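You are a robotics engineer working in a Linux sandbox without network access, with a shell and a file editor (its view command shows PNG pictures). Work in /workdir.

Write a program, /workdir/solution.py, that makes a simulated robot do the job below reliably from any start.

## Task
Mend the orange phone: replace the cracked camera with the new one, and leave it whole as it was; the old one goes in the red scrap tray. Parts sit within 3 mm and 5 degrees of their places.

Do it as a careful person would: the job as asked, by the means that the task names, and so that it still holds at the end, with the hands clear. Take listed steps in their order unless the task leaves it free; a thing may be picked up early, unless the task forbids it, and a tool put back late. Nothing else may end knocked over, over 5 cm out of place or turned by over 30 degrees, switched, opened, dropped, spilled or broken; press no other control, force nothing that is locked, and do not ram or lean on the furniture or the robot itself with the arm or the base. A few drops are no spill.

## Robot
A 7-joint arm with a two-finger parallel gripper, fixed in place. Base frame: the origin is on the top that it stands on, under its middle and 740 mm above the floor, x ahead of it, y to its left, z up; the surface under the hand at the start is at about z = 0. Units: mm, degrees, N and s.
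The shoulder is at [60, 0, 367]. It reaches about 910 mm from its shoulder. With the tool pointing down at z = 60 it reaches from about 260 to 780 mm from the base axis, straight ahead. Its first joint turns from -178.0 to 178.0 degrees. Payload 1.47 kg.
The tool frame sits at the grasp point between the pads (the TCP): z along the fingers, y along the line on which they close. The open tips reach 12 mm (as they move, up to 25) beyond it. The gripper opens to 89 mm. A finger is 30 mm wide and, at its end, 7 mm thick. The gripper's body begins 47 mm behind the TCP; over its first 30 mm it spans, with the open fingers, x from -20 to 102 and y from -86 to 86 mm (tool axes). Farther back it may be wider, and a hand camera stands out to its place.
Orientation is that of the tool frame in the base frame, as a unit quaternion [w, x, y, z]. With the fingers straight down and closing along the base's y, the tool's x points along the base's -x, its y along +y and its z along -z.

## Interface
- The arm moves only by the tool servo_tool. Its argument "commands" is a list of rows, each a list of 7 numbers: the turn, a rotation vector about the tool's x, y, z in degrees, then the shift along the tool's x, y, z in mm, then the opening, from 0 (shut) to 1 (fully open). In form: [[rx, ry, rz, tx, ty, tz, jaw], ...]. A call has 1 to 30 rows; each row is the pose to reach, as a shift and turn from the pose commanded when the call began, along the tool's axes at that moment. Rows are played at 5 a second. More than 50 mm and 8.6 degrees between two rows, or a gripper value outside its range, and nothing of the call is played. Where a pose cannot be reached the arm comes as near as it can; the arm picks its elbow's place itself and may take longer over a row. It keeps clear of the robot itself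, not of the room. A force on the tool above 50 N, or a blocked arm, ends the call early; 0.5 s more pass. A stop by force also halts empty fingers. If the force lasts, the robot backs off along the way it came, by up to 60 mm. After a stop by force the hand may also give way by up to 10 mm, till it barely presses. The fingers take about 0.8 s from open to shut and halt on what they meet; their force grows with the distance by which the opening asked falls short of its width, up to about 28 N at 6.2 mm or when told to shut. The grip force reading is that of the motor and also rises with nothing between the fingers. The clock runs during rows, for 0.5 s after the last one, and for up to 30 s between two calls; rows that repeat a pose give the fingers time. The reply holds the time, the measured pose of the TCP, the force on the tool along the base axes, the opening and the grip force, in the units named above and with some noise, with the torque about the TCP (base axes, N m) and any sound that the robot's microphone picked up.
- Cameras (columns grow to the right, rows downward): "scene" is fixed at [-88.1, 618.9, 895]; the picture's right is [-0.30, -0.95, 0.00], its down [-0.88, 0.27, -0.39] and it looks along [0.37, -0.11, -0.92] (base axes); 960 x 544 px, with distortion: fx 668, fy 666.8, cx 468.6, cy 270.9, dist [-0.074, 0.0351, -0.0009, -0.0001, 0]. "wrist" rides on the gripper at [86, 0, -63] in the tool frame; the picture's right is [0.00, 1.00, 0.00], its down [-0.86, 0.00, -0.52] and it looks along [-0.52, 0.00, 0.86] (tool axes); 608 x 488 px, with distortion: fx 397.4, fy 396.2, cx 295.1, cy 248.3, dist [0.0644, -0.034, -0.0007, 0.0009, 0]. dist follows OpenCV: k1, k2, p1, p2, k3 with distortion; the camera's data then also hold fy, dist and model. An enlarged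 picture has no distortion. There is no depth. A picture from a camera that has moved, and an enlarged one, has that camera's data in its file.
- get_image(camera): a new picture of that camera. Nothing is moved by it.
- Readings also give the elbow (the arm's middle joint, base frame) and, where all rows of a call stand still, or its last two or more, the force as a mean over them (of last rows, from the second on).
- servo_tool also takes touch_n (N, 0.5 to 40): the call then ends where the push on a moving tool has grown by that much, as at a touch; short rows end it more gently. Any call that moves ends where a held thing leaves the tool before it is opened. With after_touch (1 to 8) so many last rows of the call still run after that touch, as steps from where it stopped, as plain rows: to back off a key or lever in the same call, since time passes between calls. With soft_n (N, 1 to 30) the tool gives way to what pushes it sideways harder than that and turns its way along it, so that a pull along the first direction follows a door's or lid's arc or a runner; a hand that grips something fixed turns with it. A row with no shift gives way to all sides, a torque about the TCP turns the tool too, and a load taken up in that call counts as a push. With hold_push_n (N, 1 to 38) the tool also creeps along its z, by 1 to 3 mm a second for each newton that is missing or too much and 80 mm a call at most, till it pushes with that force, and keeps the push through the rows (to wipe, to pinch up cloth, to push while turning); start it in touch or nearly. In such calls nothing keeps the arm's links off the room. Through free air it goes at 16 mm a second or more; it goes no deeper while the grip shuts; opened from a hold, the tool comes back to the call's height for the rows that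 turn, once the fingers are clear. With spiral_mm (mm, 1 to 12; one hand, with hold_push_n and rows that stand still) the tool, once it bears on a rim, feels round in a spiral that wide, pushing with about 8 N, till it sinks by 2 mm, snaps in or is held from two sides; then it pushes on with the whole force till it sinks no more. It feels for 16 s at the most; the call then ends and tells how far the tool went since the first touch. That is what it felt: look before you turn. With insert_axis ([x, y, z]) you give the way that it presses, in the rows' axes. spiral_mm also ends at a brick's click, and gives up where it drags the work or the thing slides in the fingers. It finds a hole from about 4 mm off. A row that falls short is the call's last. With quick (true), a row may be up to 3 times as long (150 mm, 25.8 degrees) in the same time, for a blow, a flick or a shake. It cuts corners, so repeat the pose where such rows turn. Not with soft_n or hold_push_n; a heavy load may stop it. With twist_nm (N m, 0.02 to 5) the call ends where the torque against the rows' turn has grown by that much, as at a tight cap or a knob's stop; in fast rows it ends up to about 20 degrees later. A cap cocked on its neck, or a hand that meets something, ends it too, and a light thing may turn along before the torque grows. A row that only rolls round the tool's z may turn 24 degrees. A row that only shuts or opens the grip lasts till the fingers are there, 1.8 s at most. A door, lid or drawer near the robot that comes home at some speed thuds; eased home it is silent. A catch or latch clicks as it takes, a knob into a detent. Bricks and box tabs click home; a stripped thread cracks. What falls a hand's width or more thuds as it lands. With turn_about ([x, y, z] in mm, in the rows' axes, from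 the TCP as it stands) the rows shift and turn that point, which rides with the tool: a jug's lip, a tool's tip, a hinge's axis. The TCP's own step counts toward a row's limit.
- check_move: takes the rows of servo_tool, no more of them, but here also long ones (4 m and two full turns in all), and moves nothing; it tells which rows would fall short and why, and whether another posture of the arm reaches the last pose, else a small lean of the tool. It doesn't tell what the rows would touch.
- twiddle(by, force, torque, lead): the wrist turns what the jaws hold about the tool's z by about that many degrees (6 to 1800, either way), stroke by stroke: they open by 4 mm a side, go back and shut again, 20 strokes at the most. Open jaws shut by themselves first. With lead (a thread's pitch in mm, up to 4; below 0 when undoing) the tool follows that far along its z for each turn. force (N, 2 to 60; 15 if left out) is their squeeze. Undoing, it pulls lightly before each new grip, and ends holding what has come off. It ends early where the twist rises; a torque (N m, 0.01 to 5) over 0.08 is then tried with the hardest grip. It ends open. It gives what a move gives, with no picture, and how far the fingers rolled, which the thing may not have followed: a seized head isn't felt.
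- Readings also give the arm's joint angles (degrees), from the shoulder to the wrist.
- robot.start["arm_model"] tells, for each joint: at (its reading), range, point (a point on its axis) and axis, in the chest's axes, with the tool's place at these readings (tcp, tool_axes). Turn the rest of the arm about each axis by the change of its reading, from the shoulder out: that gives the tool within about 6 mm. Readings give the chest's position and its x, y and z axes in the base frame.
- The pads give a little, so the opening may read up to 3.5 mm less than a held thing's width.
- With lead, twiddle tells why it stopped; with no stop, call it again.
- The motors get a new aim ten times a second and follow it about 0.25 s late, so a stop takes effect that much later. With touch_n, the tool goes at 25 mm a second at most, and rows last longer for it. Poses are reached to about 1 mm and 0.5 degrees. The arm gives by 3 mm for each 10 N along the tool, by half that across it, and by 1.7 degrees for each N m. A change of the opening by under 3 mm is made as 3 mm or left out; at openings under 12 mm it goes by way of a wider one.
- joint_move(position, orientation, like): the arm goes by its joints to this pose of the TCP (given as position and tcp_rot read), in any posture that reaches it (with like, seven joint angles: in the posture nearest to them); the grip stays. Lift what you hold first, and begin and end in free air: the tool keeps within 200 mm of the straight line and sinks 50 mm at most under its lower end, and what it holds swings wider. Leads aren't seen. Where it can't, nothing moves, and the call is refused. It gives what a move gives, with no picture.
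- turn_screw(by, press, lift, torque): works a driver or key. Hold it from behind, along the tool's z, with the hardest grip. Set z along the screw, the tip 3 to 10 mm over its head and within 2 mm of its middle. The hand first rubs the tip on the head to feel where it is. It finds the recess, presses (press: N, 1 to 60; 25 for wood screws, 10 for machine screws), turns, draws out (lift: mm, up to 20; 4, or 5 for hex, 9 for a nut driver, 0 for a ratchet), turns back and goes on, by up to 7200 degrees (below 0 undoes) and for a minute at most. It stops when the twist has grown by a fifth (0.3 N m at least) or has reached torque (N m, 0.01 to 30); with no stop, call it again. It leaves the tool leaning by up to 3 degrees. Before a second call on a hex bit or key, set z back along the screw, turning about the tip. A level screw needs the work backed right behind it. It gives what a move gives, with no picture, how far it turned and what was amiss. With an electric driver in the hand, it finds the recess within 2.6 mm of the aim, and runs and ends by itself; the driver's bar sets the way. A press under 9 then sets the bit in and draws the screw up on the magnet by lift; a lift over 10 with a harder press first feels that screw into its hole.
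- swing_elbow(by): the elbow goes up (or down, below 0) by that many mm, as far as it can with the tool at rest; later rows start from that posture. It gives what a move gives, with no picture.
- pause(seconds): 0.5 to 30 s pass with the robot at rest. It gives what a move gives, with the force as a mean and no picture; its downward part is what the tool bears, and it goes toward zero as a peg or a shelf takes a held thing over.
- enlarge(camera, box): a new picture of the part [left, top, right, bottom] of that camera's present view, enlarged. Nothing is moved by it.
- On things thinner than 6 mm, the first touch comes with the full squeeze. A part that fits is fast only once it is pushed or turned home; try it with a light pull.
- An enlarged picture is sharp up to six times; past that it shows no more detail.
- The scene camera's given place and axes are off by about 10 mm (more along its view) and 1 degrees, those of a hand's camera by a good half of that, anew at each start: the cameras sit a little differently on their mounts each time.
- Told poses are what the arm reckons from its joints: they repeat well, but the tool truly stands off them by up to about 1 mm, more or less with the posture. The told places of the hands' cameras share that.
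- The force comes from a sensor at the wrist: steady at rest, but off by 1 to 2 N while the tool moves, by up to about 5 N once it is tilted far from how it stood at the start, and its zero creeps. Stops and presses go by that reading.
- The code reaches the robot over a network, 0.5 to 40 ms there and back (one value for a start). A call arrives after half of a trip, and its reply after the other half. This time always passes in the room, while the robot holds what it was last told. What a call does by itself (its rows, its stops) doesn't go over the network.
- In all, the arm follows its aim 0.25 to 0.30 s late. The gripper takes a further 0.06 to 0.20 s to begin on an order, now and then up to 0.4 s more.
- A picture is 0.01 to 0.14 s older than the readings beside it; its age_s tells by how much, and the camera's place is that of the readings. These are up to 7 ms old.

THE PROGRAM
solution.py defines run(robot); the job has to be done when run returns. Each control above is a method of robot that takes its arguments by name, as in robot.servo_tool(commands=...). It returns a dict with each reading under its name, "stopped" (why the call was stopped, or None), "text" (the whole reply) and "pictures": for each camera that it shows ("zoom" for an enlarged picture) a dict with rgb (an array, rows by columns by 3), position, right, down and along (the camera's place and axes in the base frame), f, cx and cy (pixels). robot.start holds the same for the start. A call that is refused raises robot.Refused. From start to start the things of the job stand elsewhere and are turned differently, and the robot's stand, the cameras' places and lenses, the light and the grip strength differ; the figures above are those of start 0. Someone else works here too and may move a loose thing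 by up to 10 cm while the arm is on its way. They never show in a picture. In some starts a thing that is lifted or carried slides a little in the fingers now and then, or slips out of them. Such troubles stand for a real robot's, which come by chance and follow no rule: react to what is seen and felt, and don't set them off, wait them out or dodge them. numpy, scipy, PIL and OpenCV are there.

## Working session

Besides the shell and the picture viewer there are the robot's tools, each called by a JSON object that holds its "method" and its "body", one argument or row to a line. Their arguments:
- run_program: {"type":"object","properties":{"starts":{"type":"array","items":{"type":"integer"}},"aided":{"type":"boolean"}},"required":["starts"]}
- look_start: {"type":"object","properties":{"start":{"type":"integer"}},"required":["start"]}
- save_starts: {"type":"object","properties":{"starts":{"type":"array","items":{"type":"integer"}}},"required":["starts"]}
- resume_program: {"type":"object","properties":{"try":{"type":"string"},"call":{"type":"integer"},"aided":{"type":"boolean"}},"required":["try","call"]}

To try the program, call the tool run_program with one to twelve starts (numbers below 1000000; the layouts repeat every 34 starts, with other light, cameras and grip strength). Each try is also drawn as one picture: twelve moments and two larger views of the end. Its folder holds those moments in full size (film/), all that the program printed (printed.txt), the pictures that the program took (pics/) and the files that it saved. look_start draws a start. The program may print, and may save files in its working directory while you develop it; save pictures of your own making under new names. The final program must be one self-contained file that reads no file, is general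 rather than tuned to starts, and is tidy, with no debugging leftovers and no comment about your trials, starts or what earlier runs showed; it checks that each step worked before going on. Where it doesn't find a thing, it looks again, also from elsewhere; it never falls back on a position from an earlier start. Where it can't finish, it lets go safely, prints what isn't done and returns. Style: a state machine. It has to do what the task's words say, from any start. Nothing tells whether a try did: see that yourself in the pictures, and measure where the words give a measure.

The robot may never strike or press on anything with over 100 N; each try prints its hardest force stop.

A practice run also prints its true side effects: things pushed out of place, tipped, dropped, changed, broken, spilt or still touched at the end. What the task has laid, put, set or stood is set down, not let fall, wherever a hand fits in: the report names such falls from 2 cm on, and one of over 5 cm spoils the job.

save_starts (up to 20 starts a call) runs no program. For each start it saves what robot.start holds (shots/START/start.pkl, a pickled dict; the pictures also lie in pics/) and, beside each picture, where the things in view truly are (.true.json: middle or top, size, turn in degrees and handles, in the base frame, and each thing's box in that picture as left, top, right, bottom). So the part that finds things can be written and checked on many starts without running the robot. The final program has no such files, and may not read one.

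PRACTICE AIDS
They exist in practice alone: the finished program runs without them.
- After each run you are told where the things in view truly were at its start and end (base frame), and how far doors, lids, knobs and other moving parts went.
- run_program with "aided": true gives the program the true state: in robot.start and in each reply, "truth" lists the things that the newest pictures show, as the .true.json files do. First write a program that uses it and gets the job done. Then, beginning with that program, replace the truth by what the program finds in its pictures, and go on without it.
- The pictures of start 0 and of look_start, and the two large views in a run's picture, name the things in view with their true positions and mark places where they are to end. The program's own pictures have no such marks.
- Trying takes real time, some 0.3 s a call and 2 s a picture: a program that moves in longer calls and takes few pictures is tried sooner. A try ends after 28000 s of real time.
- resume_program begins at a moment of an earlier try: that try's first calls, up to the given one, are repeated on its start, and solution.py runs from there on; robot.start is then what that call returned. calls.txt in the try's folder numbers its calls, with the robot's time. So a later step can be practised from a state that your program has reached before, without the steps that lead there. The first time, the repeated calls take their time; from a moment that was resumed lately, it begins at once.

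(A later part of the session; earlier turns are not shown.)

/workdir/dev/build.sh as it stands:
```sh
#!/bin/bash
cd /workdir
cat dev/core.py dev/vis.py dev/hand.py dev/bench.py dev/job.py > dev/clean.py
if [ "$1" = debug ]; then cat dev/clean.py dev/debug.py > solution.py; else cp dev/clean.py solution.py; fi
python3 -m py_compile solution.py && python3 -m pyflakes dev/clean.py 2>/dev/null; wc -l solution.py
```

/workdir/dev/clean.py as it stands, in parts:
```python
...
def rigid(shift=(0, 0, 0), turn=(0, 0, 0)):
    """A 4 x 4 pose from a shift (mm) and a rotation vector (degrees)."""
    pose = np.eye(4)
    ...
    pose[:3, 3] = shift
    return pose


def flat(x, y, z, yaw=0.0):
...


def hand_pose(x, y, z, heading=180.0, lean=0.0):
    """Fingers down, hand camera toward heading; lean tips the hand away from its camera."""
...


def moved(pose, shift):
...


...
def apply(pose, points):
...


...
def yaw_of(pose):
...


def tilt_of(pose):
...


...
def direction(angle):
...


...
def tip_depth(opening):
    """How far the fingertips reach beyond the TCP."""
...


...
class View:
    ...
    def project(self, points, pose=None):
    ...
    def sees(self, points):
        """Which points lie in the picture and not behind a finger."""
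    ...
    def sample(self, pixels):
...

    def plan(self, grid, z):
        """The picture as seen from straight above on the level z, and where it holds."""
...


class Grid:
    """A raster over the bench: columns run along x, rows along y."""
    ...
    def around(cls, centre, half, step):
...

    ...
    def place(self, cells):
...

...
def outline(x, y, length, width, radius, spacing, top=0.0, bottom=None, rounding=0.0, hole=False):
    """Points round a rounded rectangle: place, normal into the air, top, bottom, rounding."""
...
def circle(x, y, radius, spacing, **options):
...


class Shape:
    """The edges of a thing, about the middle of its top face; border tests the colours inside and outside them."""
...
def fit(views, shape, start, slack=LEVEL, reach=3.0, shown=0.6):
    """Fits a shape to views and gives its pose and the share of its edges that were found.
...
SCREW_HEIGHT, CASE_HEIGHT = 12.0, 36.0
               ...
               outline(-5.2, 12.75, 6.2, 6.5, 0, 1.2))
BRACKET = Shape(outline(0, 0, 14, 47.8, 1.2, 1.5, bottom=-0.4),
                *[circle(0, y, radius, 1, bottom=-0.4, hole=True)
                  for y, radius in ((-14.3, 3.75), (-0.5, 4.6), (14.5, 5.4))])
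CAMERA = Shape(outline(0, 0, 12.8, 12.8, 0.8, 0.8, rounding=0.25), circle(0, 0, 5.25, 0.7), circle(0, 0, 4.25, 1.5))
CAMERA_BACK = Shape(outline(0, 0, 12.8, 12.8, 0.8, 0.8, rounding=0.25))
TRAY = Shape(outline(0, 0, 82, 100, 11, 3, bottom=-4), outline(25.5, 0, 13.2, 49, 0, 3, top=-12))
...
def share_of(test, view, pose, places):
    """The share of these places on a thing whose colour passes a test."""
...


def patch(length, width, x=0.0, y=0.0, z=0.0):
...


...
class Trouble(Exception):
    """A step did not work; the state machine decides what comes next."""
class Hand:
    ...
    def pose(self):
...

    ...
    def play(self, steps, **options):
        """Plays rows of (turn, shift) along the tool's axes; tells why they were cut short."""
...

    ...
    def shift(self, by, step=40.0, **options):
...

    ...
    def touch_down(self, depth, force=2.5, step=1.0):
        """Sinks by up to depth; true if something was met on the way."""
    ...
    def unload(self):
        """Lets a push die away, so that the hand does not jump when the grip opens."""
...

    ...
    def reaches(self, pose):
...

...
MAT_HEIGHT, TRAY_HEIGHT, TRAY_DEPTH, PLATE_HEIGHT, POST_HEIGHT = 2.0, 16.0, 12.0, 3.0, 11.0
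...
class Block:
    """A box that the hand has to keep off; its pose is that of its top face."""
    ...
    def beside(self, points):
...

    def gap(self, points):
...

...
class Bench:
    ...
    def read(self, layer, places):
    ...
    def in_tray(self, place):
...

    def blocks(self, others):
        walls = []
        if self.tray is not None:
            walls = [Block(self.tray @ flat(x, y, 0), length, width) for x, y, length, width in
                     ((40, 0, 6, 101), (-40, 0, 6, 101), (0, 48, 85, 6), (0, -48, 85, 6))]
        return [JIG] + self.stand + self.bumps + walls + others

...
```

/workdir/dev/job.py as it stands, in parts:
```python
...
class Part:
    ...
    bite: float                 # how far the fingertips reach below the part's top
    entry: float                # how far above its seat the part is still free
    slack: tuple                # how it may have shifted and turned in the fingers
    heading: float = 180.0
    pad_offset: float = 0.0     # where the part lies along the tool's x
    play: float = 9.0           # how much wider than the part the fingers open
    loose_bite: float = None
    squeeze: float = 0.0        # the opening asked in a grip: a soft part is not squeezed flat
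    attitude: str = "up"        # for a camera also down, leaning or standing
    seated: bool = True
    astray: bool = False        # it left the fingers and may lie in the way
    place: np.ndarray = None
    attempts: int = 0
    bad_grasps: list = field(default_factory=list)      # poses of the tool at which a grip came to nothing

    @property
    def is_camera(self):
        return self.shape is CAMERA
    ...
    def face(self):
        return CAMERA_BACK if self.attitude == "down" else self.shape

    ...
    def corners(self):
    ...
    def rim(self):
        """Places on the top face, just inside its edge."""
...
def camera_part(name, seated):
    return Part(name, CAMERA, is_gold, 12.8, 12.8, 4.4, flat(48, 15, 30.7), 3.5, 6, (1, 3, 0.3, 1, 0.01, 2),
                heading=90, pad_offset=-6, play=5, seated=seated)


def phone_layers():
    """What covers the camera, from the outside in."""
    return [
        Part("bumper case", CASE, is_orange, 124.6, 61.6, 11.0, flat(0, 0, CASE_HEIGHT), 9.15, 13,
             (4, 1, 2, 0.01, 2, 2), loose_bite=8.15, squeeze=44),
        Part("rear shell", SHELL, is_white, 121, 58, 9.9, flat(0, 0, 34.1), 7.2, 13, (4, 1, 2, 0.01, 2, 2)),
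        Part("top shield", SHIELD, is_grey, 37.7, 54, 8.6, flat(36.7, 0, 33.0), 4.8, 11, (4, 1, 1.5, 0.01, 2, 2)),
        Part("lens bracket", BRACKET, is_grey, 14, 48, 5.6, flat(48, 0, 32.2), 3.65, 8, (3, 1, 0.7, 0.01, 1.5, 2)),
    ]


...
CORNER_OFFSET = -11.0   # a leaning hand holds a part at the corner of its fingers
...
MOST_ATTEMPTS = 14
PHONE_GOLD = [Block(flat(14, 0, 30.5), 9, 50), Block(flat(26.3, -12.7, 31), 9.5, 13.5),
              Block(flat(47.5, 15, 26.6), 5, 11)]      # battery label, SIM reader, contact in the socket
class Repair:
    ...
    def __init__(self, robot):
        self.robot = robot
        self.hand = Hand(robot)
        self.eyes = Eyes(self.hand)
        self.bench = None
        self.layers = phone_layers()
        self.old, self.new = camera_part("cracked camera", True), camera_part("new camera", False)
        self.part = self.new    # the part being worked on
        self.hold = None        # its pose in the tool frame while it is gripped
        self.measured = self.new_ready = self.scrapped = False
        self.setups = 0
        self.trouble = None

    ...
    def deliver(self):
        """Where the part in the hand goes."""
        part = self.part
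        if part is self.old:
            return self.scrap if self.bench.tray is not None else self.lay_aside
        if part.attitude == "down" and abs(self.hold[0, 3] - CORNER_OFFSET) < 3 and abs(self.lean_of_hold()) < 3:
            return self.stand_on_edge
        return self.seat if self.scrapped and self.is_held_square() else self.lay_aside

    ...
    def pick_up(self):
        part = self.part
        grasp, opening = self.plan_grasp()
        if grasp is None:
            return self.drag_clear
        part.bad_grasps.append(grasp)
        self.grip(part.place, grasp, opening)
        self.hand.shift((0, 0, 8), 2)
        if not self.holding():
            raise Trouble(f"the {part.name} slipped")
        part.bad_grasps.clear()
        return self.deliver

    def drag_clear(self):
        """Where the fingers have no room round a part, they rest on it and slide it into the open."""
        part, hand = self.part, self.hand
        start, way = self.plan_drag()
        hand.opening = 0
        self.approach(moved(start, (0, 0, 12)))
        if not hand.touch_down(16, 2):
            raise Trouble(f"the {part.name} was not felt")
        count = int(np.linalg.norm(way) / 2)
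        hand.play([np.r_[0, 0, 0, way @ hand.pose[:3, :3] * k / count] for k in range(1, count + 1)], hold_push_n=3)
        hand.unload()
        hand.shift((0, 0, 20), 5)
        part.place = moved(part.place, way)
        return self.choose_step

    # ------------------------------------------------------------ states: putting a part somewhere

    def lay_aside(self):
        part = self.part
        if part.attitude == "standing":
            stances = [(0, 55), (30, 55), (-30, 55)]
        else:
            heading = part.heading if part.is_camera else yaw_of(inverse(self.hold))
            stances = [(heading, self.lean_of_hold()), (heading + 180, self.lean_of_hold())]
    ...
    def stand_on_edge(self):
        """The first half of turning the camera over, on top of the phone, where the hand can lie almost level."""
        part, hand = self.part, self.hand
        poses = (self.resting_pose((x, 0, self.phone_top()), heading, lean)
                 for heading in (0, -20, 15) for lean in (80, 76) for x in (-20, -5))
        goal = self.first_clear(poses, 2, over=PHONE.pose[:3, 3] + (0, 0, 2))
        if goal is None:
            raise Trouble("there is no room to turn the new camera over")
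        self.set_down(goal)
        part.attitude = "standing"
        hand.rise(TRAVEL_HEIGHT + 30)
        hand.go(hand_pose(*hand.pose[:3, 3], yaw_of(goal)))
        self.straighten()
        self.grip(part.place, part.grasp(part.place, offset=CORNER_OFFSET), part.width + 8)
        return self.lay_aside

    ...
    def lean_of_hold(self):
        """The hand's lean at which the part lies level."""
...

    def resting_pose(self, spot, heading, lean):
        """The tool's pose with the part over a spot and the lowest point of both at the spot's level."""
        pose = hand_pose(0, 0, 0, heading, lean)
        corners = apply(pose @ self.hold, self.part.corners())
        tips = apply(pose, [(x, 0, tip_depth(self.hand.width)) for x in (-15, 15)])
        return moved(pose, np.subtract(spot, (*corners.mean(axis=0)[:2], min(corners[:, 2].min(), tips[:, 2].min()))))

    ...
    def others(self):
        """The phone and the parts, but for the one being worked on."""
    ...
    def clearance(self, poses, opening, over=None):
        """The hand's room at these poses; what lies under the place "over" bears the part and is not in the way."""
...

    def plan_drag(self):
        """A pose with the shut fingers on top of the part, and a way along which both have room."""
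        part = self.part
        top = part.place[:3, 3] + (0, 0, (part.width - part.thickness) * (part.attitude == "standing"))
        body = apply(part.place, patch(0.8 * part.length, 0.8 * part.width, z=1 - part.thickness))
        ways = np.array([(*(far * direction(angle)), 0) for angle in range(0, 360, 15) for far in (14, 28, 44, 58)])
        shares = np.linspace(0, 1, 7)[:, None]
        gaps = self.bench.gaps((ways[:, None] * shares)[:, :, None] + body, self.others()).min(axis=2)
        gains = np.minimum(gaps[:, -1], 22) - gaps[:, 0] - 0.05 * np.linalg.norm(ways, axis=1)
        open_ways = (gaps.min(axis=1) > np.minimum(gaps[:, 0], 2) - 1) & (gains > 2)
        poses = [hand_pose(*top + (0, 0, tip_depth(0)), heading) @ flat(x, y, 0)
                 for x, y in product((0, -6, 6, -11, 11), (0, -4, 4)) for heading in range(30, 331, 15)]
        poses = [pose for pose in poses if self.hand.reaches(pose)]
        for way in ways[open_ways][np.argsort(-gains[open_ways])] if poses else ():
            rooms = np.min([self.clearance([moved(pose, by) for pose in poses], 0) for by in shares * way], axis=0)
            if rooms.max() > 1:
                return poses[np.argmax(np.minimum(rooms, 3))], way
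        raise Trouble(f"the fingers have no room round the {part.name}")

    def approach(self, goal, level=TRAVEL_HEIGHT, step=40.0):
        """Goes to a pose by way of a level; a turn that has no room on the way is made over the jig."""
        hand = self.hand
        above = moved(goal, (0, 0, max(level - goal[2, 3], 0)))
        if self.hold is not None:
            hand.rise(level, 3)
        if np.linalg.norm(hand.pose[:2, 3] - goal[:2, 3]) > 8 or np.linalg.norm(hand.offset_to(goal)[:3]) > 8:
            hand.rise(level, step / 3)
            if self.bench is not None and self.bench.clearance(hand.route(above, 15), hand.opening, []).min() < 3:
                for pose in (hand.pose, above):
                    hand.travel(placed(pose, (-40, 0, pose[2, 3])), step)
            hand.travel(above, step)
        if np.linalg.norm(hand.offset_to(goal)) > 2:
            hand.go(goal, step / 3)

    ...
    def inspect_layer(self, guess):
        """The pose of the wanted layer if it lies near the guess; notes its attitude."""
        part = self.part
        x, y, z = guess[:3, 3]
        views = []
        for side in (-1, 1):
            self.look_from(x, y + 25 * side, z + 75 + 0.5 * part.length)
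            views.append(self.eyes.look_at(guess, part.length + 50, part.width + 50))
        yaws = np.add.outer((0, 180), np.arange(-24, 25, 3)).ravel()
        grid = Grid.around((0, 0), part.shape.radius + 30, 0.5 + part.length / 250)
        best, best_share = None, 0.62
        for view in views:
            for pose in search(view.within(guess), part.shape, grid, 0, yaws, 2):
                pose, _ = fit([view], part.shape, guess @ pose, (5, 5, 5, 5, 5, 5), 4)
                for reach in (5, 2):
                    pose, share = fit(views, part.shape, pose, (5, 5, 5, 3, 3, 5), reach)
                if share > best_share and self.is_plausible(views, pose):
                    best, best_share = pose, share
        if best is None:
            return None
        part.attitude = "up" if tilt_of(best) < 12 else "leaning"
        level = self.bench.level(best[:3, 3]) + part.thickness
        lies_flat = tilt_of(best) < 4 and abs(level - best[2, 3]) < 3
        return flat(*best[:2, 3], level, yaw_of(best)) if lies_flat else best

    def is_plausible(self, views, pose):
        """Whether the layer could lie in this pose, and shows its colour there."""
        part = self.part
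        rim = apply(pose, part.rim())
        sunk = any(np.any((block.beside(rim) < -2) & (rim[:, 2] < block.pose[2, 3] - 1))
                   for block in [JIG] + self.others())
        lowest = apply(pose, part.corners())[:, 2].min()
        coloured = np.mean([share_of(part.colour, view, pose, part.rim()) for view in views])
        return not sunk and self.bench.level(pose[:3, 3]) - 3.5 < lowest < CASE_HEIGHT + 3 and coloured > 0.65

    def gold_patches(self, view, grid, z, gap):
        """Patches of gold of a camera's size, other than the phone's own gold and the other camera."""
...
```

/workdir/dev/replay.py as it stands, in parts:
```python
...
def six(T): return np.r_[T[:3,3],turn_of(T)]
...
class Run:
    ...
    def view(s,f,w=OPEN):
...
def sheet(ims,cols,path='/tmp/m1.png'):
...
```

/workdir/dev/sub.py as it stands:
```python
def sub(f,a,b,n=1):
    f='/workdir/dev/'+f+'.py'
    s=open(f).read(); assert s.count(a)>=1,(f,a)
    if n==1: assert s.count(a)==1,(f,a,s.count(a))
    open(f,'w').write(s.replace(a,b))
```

View /tmp/m1.png

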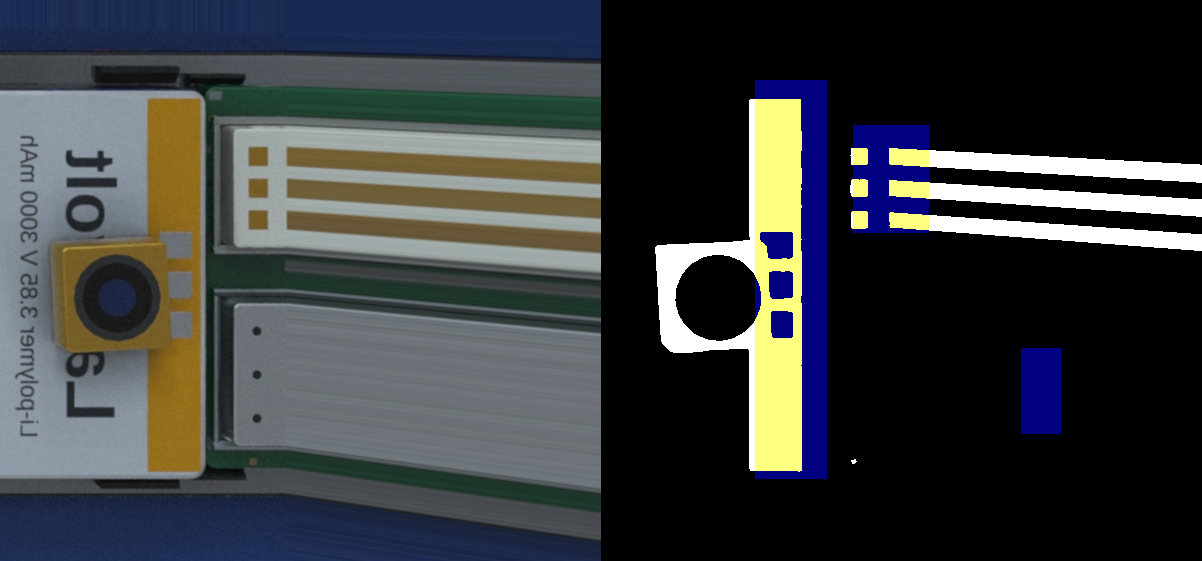

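```bash
cd /workdir/dev; python3 - <<'EOF'
from sub import sub
sub('job', """PHONE_GOLD = [Block(flat(14, 0, 30.5), 9, 50), Block(flat(26.3, -12.7, 31), 9.5, 13.5),""",
 """PHONE_GOLD = [Block(flat(11.7, 0.6, 31.3), 9.5, 50), Block(flat(25.7, -12.7, 31), 11, 14),""")
s=open('job.py').read()
a=s.index("    def drag_clear(self):"); b=s.index("    # ------------------------------------------------------------ states: putting a part somewhere")
s=s[:a]+'''    def drag_tray(self):
        """The scrap tray hems the part in: it is slid a little way off, once."""
        tray, self.bench.tray, self.tray_dragged = self.bench.tray, None, True
        foot = apply(tray, np.column_stack([1.04 * TRAY.places[::2], np.full(len(TRAY.places[::2]), -TRAY_DEPTH)]))
        self.drag(*self.plan_drag(apply(tray, (0, 0, -TRAY_DEPTH)), foot, 36, [self.part.block()]))
        self.part.bad_grasps.clear()
        return self.choose_step

    def drag_part(self):
        """Where the fingers have no room round a part, they rest on it and slide it into the open."""
        part = self.part
        top = part.place[:3, 3] + (0, 0, (part.length - part.thickness) * (part.attitude == "standing"))
        foot = apply(part.place, patch(0.8 * part.length, 0.8 * part.width, z=1 - part.thickness))
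        start, way = self.plan_drag(top, foot, 58, self.bench.blocks(self.others()))
        self.drag(start, way)
        part.place = moved(part.place, way)
        return self.choose_step

'''+s[b:]
a=s.index("    def plan_drag(self):"); b=s.index("    def approach(self, goal")
s=s[:a]+'''    def plan_drag(self, top, foot, farthest, blocks):
        """A pose with the shut fingers on top of a thing, and a way that takes its foot away from these blocks."""
        ways = np.array([(*(farthest * share * direction(angle)), 0)
                         for angle in range(0, 360, 15) for share in (0.25, 0.5, 0.75, 1)])
        shares = np.linspace(0, 1, 7)[:, None]
        paths = (ways[:, None] * shares)[:, :, None] + foot
        gaps = self.bench.gaps(paths, self.others() + blocks).min(axis=2)
        apart = np.min([block.beside(paths) if block.pose[2, 3] > foot[:, 2].min() else block.gap(paths)
                        for block in blocks], axis=0).min(axis=2)
        gains = np.minimum(apart[:, -1], 30) - apart[:, 0] - 0.05 * np.linalg.norm(ways, axis=1)
        open_ways = (gaps.min(axis=1) > np.minimum(gaps[:, 0], 2) - 1) & (gains > 2)
        poses = [hand_pose(*top + (0, 0, tip_depth(0)), heading) @ flat(x, y, 0)
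                 for x, y in product((0, -6, 6, -11, 11), (0, -4, 4)) for heading in range(30, 331, 15)]
        for way in ways[open_ways][np.argsort(-gains[open_ways])]:
            rooms = np.min([self.clearance([moved(pose, by) for pose in poses], 0) for by in shares * way], axis=0)
            for k in np.argsort(-np.minimum(rooms, 3), kind="stable"):
                if rooms[k] > 1 and self.hand.reaches(poses[k]) and self.hand.reaches(moved(poses[k], way)):
                    return poses[k], way
        raise Trouble(f"the fingers have no room round the {self.part.name}")

'''+s[b:]
open('job.py','w').write(s)
sub('job', """        if grasp is None:
            return self.drag_clear
""", """        if (grasp is None or part.bad_grasps) and not self.tray_dragged and self.bench.is_beside_tray(part.block()):
            return self.drag_tray
        if grasp is None:
            return self.drag_part
""")
sub('job', "self.measured = self.new_ready = self.scrapped = False", "self.measured = self.new_ready = self.scrapped = self.tray_dragged = False")
sub('job', """    def resting_pose(self, spot, heading, lean):""", """    def drag(self, start, way):
        hand = self.hand
        hand.opening = 0
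        self.approach(moved(start, (0, 0, 14)))
        if not hand.touch_down(18, 2):
            raise Trouble("there is nothing under the fingers to drag")
        count = int(np.linalg.norm(way) / 2)
        hand.play([np.r_[0, 0, 0, way @ hand.pose[:3, :3] * k / count] for k in range(1, count + 1)], hold_push_n=3)
        hand.unload()
        hand.shift((0, 0, 20), 5)

    def resting_pose(self, spot, heading, lean):""")
sub('bench', """    def blocks(self, others):""", """    def is_beside_tray(self, block):
        if self.tray is None or self.in_tray(block.pose[:3, 3]):
            return False
        return Block(self.tray, 85, 101).beside(apply(block.pose, patch(*2 * block.half))).min() < 18

    def blocks(self, others):""")
EOF
cd ..; for s in 16 45 48; do echo == $s; grep -n "lens bracket\|inspect_layer\|refit\|grip" runs/059_start$s/log.txt | tail -n 22 | cut -c1-230; done
```

```text
== 16
142:    refit 427 [47.9 15.2 46.2  0.5  0.1 -0.1] share 0.74 moved [-0.1  0.   0.   0.5 -0.   0.2] truth [46.  13.5 41.4] top 48.0 yaw -89.9 tilt 0
153:    refit 449 [48.6 14.4 30.7  0.4 -0.  -0.2] share 0.98 moved [ 0.6 -0.6 -0.   0.4 -0.  -0.2] truth [46.  12.1 25.4] top 31.0 yaw -89.9 tilt 0
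156:fetch lens bracket call 458 t 627.4
157:    inspect_layer 464 [  79.4 -209.7    7.6    0.     0.    -0.4] -> None truth [ 57.8 -62.    6.7] top 18.0 yaw -29.9 tilt 12
159:    inspect_layer 476 [ 59.  -60.5   9.8  11.7  -2.3 -29.3] -> [ 59.  -60.1  11.   13.4  -3.8 -28.8] truth [ 57.4 -61.8   6.6] top 18.0 yaw -29.9 tilt 12
160:pick_up lens bracket call 476 t 650.6
161:    grip 487 tool [ 50.5 -76.   32.5] head 61 w 14.0 hold [18.  -0.4 21.4]
162:lay_aside lens bracket call 488 t 669.3
163:!! 493 forced drop of lens bracket at [ 53.4 -30.9] -> truth [ 72.2 -62.4   0.6] top 8.0 yaw -53.9 tilt 177
164:recover lens bracket call 493 t 677.8
168:fetch lens bracket call 507 t 697.8
169:    inspect_layer 513 [ 51.8 -18.5  36.3   0.    0.  -29.2] -> [48.  -0.2 31.5 -0.   4.6 -2. ] truth [ 71.7 -61.7   0.7] top 8.0 yaw -53.8 tilt 177
170:pick_up lens bracket call 513 t 702.3
171:    refit 516 [46.8 -0.2 32.1 -0.1  4.6 -3.9] share 0.59 moved [-1.3 -0.1  0.4 -0.   0.  -1.9] truth [ 71.7 -61.7   0.7] top 8.0 yaw -53.8 tilt 177
173:!! 523 the fingers missed the lens bracket
174:recover lens bracket call 523 t 717.1
178:fetch lens bracket call 535 t 732.5
179:    inspect_layer 541 [46.5 -0.1 32.1  0.   0.  -3.9] -> [47.9 -0.  31.5  0.2  3.9 -3.1] truth [ 71.7 -61.9   0.4] top 8.0 yaw -53.8 tilt 177
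180:pick_up lens bracket call 541 t 737.1
181:    refit 545 [46.8  0.3 32.6  0.2  3.9 -4.3] share 0.64 moved [-1.2  0.2  1.1  0.  -0.  -1.2] truth [ 71.7 -61.9   0.4] top 8.0 yaw -53.8 tilt 177
182:    grip 554 tool [39.8 10.3 58.4] head 176 w 14.4 hold [ -7.5 -10.1  25.6]
184:!! 555 the lens bracket slipped
== 45
162:    inspect_layer 564 [  38.2  165.8   11.8   -6.1    5.3 -168.7] -> None 
163:    inspect_layer 570 [  97.1 -107.    17.5    5.8    4.4 -178.8] -> None 
164:!! 570 the lens bracket does not show
165:recover lens bracket call 570 t 731.3
168:fetch lens bracket call 579 t 743.3
170:    inspect_layer 591 [ 35.5 166.1  23.6   3.4   9.2  11.1] -> None 
171:    inspect_layer 597 [-139.6   -0.2   12.9   -0.4    3.     0.3] -> None 
172:    inspect_layer 603 [-139.6   -1.8   12.4   -5.6   -0.5 -179.5] -> None 
173:    inspect_layer 609 [  37.8  167.2   15.2   -9.     4.7 -169. ] -> None 
175:    inspect_layer 621 [ 101.3 -106.9    7.3    3.6    0.5    1.3] -> None 
176:    inspect_layer 627 [ 38.5 166.8   9.8   4.5   3.3  11.5] -> None 
177:    inspect_layer 633 [  38.6  166.8    9.5   -4.6    6.8 -168.3] -> [  38.   170.4    8.4  -13.8   -6.7 -172.5] 
178:pick_up lens bracket call 633 t 807.4
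179:    refit 638 [  45.3  170.5    8.1  -13.7   -6.  -167.8] share 0.45 moved [-7.3  0.9  0.8 -0.   0.   4.8] 
180:!! 638 the lens bracket is not where it was
181:recover lens bracket call 638 t 817.6
184:fetch lens bracket call 650 t 836.8
185:    inspect_layer 656 [  38.   170.4    8.4  -13.8   -6.7 -172.5] -> None 
187:    inspect_layer 668 [ 38.8 170.    9.9  -0.2   3.5   9.6] -> [  38.   170.8    8.2  -14.1   -6.4 -172.3] 
188:pick_up lens bracket call 668 t 859.3
189:    refit 673 [  45.4  170.7    8.1  -14.    -5.7 -167.6] share 0.42 moved [-7.2  1.   1.   0.   0.   4.8] 
190:!! 673 the lens bracket is not where it was
== 48
154:recover lens bracket call 481 t 663.4
158:fetch lens bracket call 492 t 678.0
159:    inspect_layer 498 [ 57.2 -43.8  17.6   0.    0.   -1.1] -> None truth [ 95.7 -43.9   3.1] top 6.0 yaw -13.0 tilt 180
161:    inspect_layer 510 [ 75.4 142.5  21.6   4.7   9.7   2.1] -> None truth [ 95.5 -43.9   2.9] top 6.0 yaw -13.0 tilt 180
162:    inspect_layer 516 [  76.6  142.7   18.2  -13.4    3.7 -178.5] -> [ 79.4 146.1   8.1  15.3   5.2 177. ] truth [ 95.5 -43.9   2.9] top 6.0 yaw -13.0 tilt 180
163:pick_up lens bracket call 516 t 706.1
164:drag_clear lens bracket call 516 t 706.1
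165:!! 519 the lens bracket was not felt
166:recover lens bracket call 519 t 717.2
169:fetch lens bracket call 529 t 733.2
170:    inspect_layer 535 [ 79.4 146.1   8.1  15.3   5.2 177. ] -> [ 79.5 146.1   7.9  15.2   5.3 176.9] truth [ 95.6 -44.2   3. ] top 6.0 yaw -13.1 tilt 180
171:pick_up lens bracket call 535 t 738.3
172:    refit 539 [ 77.5 146.4   8.6  15.1   5.4 175.8] share 0.62 moved [ 2.2 -0.2  0.3 -0.   0.  -1.1] truth [ 95.6 -44.2   3. ] top 6.0 yaw -13.1 tilt 180
173:!! 546 the fingers missed the lens bracket
174:recover lens bracket call 546 t 752.4
178:fetch lens bracket call 557 t 768.4
179:    inspect_layer 563 [ 77.  146.3   8.7   0.    0.  176.2] -> None truth [ 95.8 -44.1   2.9] top 6.0 yaw -13.0 tilt 180
181:    inspect_layer 575 [ 74.1 140.7  24.4   2.3  10.    1.3] -> None truth [ 95.7 -43.8   3. ] top 6.0 yaw -13.0 tilt 180
182:    inspect_layer 581 [  76.1  141.    18.7  -13.     2.3 -178.7] -> [ 79.  145.3   8.5  15.8   4.9 177.3] truth [ 95.7 -43.8   3. ] top 6.0 yaw -13.0 tilt 180
183:pick_up lens bracket call 581 t 796.7
184:drag_clear lens bracket call 581 t 796.7
185:!! 584 the lens bracket was not felt
```

```bash
cd /workdir; python3 - <<'EOF'
import json,glob
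exec(open('/workdir/dev/replay.py').read())
ims=[]
for d,pos in (('059_start16',(72,-62)),('059_start45',(28.7,-70)),('059_start48',(95.6,-44))):
    r=Run(d)
    best=[]
    for f in r.files[-75:]:
        v=r.view(f)
        P=np.array([[*pos,4.]])
        if v.sees(P+[[0,20,0]])[0] and v.sees(P-[[0,20,0]])[0]:
            best.append((np.linalg.norm(v.pose[:3,3]-P[0])/v.focal[0],f))
    best.sort(); print(d,best[:3])
    for _,f in best[:2]:
        v=r.view(f); im,_=v.plan(Grid.around(pos,40,0.16),4); ims.append(im.clip(0,255).astype(np.uint8)[:500,:500])
sheet(ims[::2]+ims[1::2],3)
EOF
```

```text
059_start16 [(np.float64(0.20352670527902242), '/workdir/runs/059_start16/pics/241_zoom.png'), (np.float64(0.20897196431749815), '/workdir/runs/059_start16/pics/244_zoom.png'), (np.float64(0.21838416791073892), '/workdir/runs/059_start16/pics/520_zoom.png')]
059_start45 [(np.float64(0.43168002602211136), '/workdir/runs/059_start45/pics/664_zoom.png'), (np.float64(0.4319883736722414), '/workdir/runs/059_start45/pics/593_zoom.png'), (np.float64(0.45688001197154887), '/workdir/runs/059_start45/pics/558_zoom.png')]
059_start48 [(np.float64(0.21752661577886076), '/workdir/runs/059_start48/pics/546_zoom.png'), (np.float64(0.21871679154052906), '/workdir/runs/059_start48/pics/549_zoom.png'), (np.float64(0.44623185025107903), '/workdir/runs/059_start48/pics/531_wrist.png')]
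```

View /tmp/m1.png

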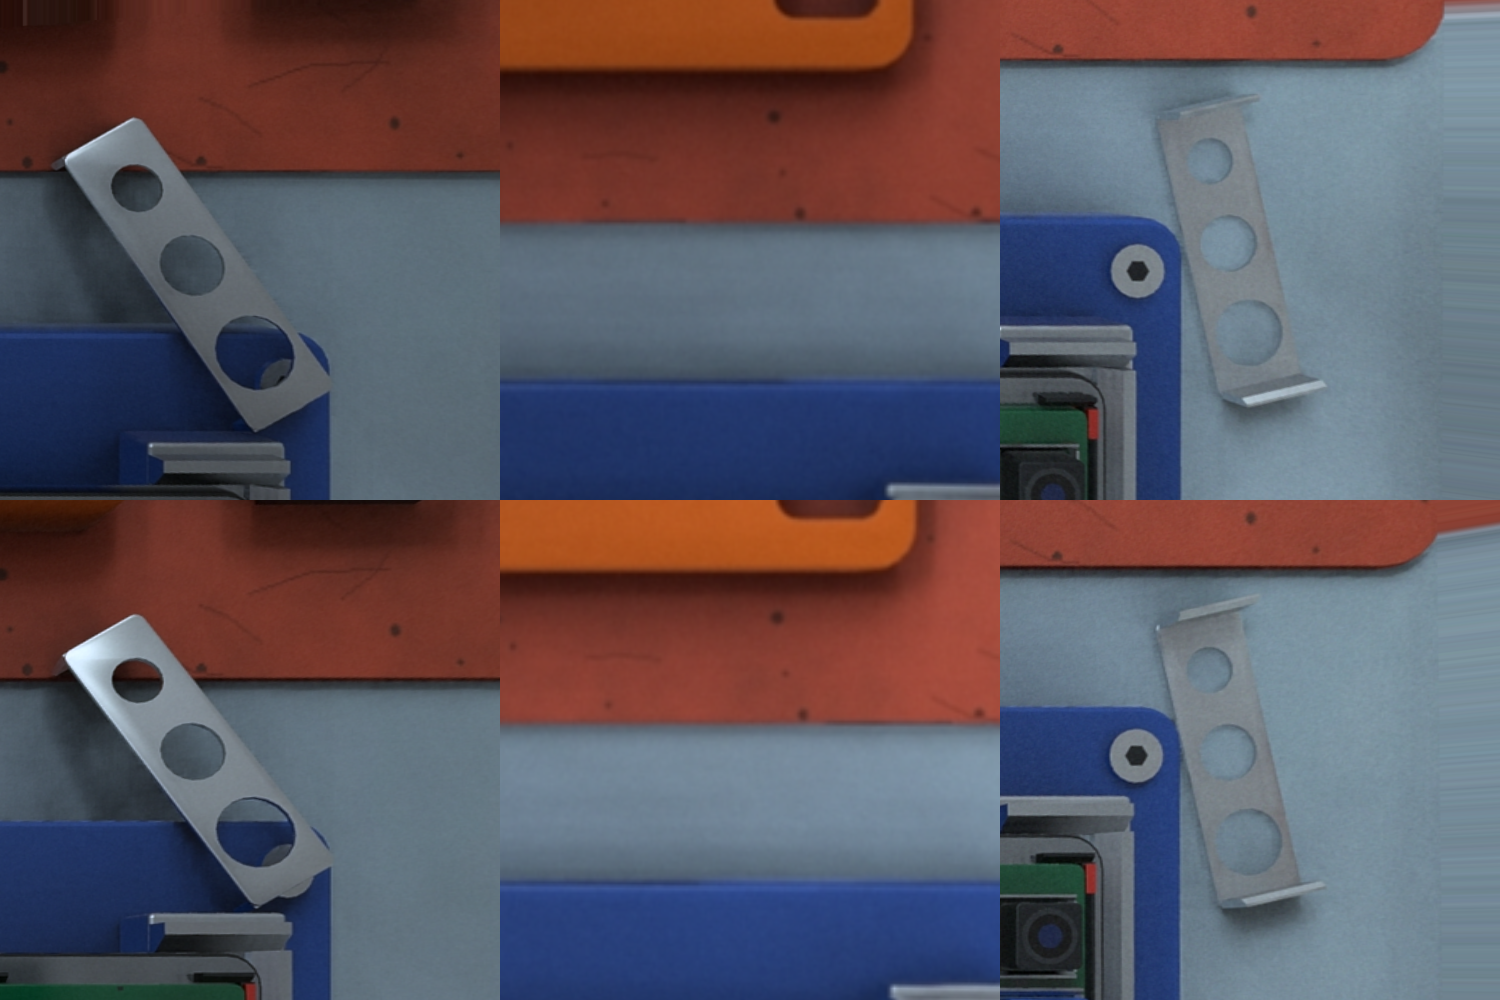

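```bash
cd /workdir; cat > /tmp/b.py <<'EOF'
exec(open('/workdir/dev/replay.py').read())
import re
def picmap(r):
    calls=[l.split() for l in open(r.d+'/calls.txt')]
    pc=[int(c[0]) for c in calls if len(c)>3 and c[3] in('get_image','enlarge')]
    fs=[f for f in r.files if not os.path.basename(f).startswith('000')]
    return dict(zip(pc,fs))
parts={p.name:p for p in phone_layers()}
def plain(part):
    pts=np.array([(x,y,0) for x in np.linspace(-.5,.5,9)*(part.length*0.92-1) for y in np.linspace(-.5,.5,25)*(part.width*0.92-1)])
    d=pts[:,None,:2]-part.shape.places
    k=np.linalg.norm(d,axis=2).argmin(1); dist=np.linalg.norm(d,axis=2).min(1)
    inside=np.sum(d[np.arange(len(pts)),k]*part.shape.normals[k],axis=1)<0
    return pts[inside&(dist>0.95)]
for d in ('059_start16','059_start45','059_start48','059_start44','059_start52','059_start35','059_start37'):
    r=Run(d); pm=picmap(r); name=None
    for l in open(r.d+'/log.txt'):
        if l.startswith('fetch'): name=l[6:].split(' call')[0]
        m=re.match(r'\s+inspect_layer (\d+) \[(.*?)\] -> \[(.*?)\](.*)',l)
        if m and name in('lens bracket','top shield'):
            n=int(m[1]); six_=np.array(m[3].split(),float); part=parts[name]
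            ks=[k for k in pm if k<=n][-2:]; views=[r.view(pm[k]) for k in ks]
            pose,share=fit(views,part.shape,rigid(six_[:3],six_[3:]),(5,5,5,3,3,5),3)
            pose,share=fit(views,part.shape,pose,(5,5,5,3,3,5),2)
            pl=plain(part); out=[]
            for v in views:
                px=apply(pose,pl); s=v.sees(px); c=v.sample(v.project(px)[None])[0][s]; g=np.log(c.mean(1)+10)
                A=np.c_[pl[s,:2],np.ones(s.sum())]; res=g-A@np.linalg.lstsq(A,g,rcond=None)[0]
                out.append((round(float(part.colour(c).mean()),2),round(float(np.percentile(np.abs(res),80)),2)))
            print(d[-2:],n,name[:6],six(pose).round(0),round(share,2),len(pl),out,m[4][:30])
EOF
python3 /tmp/b.py
```

```text
16 149 top sh [ 88. -41.  11.   3.  11. -23.] 0.92 123 [(1.0, 0.38), (1.0, 0.38)]  truth [ 84.9 -42.9   3.6] top
16 212 lens b [  49.   -0.   29.   -5.    6. -179.] 0.69 113 [(0.6, 0.37), (0.75, 0.33)]  truth [ 57.1 -61.2   6.6] top
16 227 lens b [48.  0. 31. -1.  3. -1.] 0.8 113 [(0.73, 0.42), (0.77, 0.34)]  truth [ 56.9 -61.3   6.6] top
16 259 lens b [46. -0. 34.  2.  6. -3.] 0.62 113 [(0.73, 0.54), (0.71, 0.43)]  truth [ 57.  -61.6   6.5] top
16 476 lens b [ 58. -59.  11.  13.  -4. -29.] 0.97 113 [(1.0, 0.06), (1.0, 0.1)]  truth [ 57.4 -61.8   6.6] top
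16 513 lens b [48. -0. 31.  1.  4. -1.] 0.77 113 [(0.75, 0.42), (0.58, 0.4)]  truth [ 71.7 -61.7   0.7] top
16 541 lens b [47.  0. 32.  0.  4. -3.] 0.69 113 [(0.69, 0.43), (0.74, 0.37)]  truth [ 71.7 -61.9   0.4] top
45 149 top sh [ 70. -85.  11.  -2.   6.   0.] 0.94 123 [(0.91, 0.26), (0.93, 0.25)]  truth [ 69.8 -85.9   6.9] top
45 243 lens b [ 29. -70.   7.  12.  -1.   6.] 0.95 113 [(1.0, 0.08), (1.0, 0.13)]  truth [ 28.6 -70.4  10. ] top
45 483 lens b [  37.  170.    8.  -14.   -7. -172.] 0.64 113 [(1.0, 0.25), (1.0, 0.22)]  
45 633 lens b [  38.  170.    8.  -14.   -7. -173.] 0.64 113 [(1.0, 0.27), (1.0, 0.23)]  
45 668 lens b [  38.  171.    8.  -14.   -6. -172.] 0.63 113 [(1.0, 0.24), (1.0, 0.26)]  
48 154 top sh [ 54. -54.  20.  25.  -0.  -0.] 0.99 123 [(0.96, 0.25), (0.98, 0.26)]  truth [ 53.9 -53.2  18.1] top
48 219 lens b [ 74. -94.   6.  -2.   1.   1.] 0.99 113 [(1.0, 0.05), (1.0, 0.03)]  truth [ 73.6 -94.2   4.1] top
48 463 lens b [  81. -160.    7.    0.    1.   -1.] 1.0 113 [(1.0, 0.03), (1.0, 0.05)]  truth [  80.6 -160.8    5. ] 
48 516 lens b [ 80. 146.   8.  15.   5. 177.] 0.63 113 [(1.0, 0.27), (1.0, 0.3)]  truth [ 95.5 -43.9   2.9] top
48 535 lens b [ 80. 147.   8.  15.   5. 177.] 0.64 113 [(1.0, 0.29), (1.0, 0.29)]  truth [ 95.6 -44.2   3. ] top
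48 581 lens b [ 79. 145.   9.  16.   5. 177.] 0.64 113 [(1.0, 0.29), (1.0, 0.28)]  truth [ 95.7 -43.8   3. ] top
44 148 top sh [37.  0. 34.  1. -0.  2.] 0.97 123 [(1.0, 0.23), (1.0, 0.26)]  truth [37.7 -0.6 30.4] top 36
44 211 lens b [  61. -105.    7.    1.    1.   -3.] 0.9 113 [(0.91, 0.07), (0.92, 0.1)]  truth [  61.3 -104.4    5.4] 
44 423 lens b [  99. -205.    6.    0.   -0.    0.] 0.98 113 [(1.0, 0.03), (1.0, 0.05)]  truth [  99.7 -204.8    5.4] 
44 457 lens b [48.  0. 33. -0. -1.  3.] 0.96 113 [(1.0, 0.02), (1.0, 0.04)]  truth [48.3  0.2 31.2] top 34
44 509 top sh [  89. -131.   10.    0.   -0.   -0.] 1.0 123 [(0.9, 0.19), (0.94, 0.19)]  truth [  89.6 -131.3    7.4] 
44 546 top sh [ 85. -41.  11.   2.  13. -22.] 0.93 123 [(1.0, 0.32), (1.0, 0.34)]  truth [ 84.6 -41.4   8.4] top
44 579 top sh [  90. -130.   11.    0.   -0.   -0.] 0.98 123 [(0.93, 0.2), (0.97, 0.19)]  truth [  90.5 -130.8    7.2] 
52 152 top sh [ 48. -67.  15.  11.   1.  19.] 0.97 123 [(0.93, 0.22), (0.97, 0.21)]  truth [ 47.8 -67.5  11.5] top
52 217 lens b [ 8. -0. 36. -0. -1. -0.] 0.91 113 [(1.0, 0.03), (1.0, 0.03)]  truth [ 8.  -1.2 34.6] top 38
35 150 top sh [32. -4. 36.  7. -5.  7.] 0.96 123 [(1.0, 0.34), (1.0, 0.25)]  truth [34.2 -2.8 32. ] top 42
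35 216 lens b [ 57. -64.  11.  12.  -0.  -2.] 0.98 113 [(1.0, 0.03), (1.0, 0.07)]  truth [ 58.2 -62.7   9.8] top
37 150 top sh [ 37. -13.  34.  13.  -8.  -7.] 0.96 123 [(1.0, 0.46), (1.0, 0.29)]  truth [ 38.2 -11.9  31.2] top
37 211 lens b [ 59. -97.   6.  -2.   1.  -0.] 1.0 113 [(1.0, 0.03), (1.0, 0.04)]  truth [ 59.4 -96.9   4.2] top
```

```bash
cd /workdir/dev; python3 - <<'EOF'
from sub import sub
sub('vis', """BRACKET = Shape(outline(0, 0, 14, 47.8, 1.2, 1.5, bottom=-0.4),
                *[circle(0, y, radius, 1, bottom=-0.4, hole=True)
                  for y, radius in ((-14.3, 3.75), (-0.5, 4.6), (14.5, 5.4))])
""", """BRACKET, BRACKET_BACK = (Shape(outline(0, 0, 14, 47.8, 1.2, 1.5, top, top - 0.4),
                               *[circle(0, y, radius, 1, top=top, bottom=top - 0.4, hole=True)
                                 for y, radius in ((-14.3, 3.75), (-0.5, 4.6), (14.5, 5.4))]) for top in (0, -5.1))
""")
sub('job', """    attitude: str = "up"        # for a camera also down, leaning or standing
""", """    back: Shape = None          # its edges when it lies upside down, if it can be turned over
    likeness: float = 0.65      # the share of its edges that tells it from other things
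    attitude: str = "up"        # or down, leaning, standing
""")
sub('job', """return CAMERA_BACK if self.attitude == "down" else self.shape""", """return self.back if self.attitude == "down" else self.shape""")
sub('job', "heading=90, pad_offset=-6, play=5, seated=seated)", "heading=90, pad_offset=-6, play=5, back=CAMERA_BACK, seated=seated)")
sub('job', """3.65, 8, (3, 1, 0.7, 0.01, 1.5, 2)),""", """3.65, 8, (3, 1, 0.7, 0.01, 1.5, 2),
             back=BRACKET_BACK, likeness=0.83),""")
sub('job', """        if part.attitude == "down" and abs(self.hold[0, 3] - CORNER_OFFSET) < 3 and abs(self.lean_of_hold()) < 3:
            return self.stand_on_edge
""", """        at_corner = abs(self.hold[0, 3] - CORNER_OFFSET) < 3 and abs(self.lean_of_hold()) < 3
        if part.attitude == "down" and at_corner and self.hand.width > part.width - 4:
            return self.stand_on_edge
""")
sub('job', '''"""The first half of turning the camera over,''', '''"""The first half of turning a part over,''')
sub('job', '''raise Trouble("there is no room to turn the new camera over")''', '''raise Trouble(f"there is no room to turn the {part.name} over")''')
sub('job', "best, best_share = None, 0.62\n", "best, best_share = None, part.likeness\n")
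sub('job', """        part.attitude = "up" if tilt_of(best) < 12 else "leaning"
        level = self.bench.level(best[:3, 3]) + part.thickness
        lies_flat = tilt_of(best) < 4 and abs(level - best[2, 3]) < 3
        return flat(*best[:2, 3], level, yaw_of(best)) if lies_flat else best
""", """        level = self.bench.level(best[:3, 3]) + part.thickness
        if tilt_of(best) > 4.5 or best[2, 3] > level + 3:
            part.attitude = "leaning" if part.astray or tilt_of(best) > 12 else "up"
            return best
        part.attitude = "down" if part.back is not None and best[2, 3] < level - 3 else "up"
        return flat(*best[:2, 3], level, yaw_of(best))
""")
sub('job', """        lowest = apply(pose, part.corners())[:, 2].min()
        coloured = np.mean([share_of(part.colour, view, pose, part.rim()) for view in views])
        return not sunk and self.bench.level(pose[:3, 3]) - 3.5 < lowest < CASE_HEIGHT + 3 and coloured > 0.65
""", """        lowest = apply(pose, part.corners())[:, 2].min()
        floor = self.bench.level(pose[:3, 3]) - (3.5 if part.back is None else 8)
        coloured = np.mean([share_of(part.colour, view, pose, part.rim()) for view in views])
        return not sunk and floor < lowest < CASE_HEIGHT + 3 and coloured > 0.65
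""")
EOF
cd ..; dev/build.sh debug; cat dev/drops.py >> solution.py; awk 'length>120' dev/clean.py; cp dev/job.py dev/job_v6.py
```

```text
1791 solution.py
```

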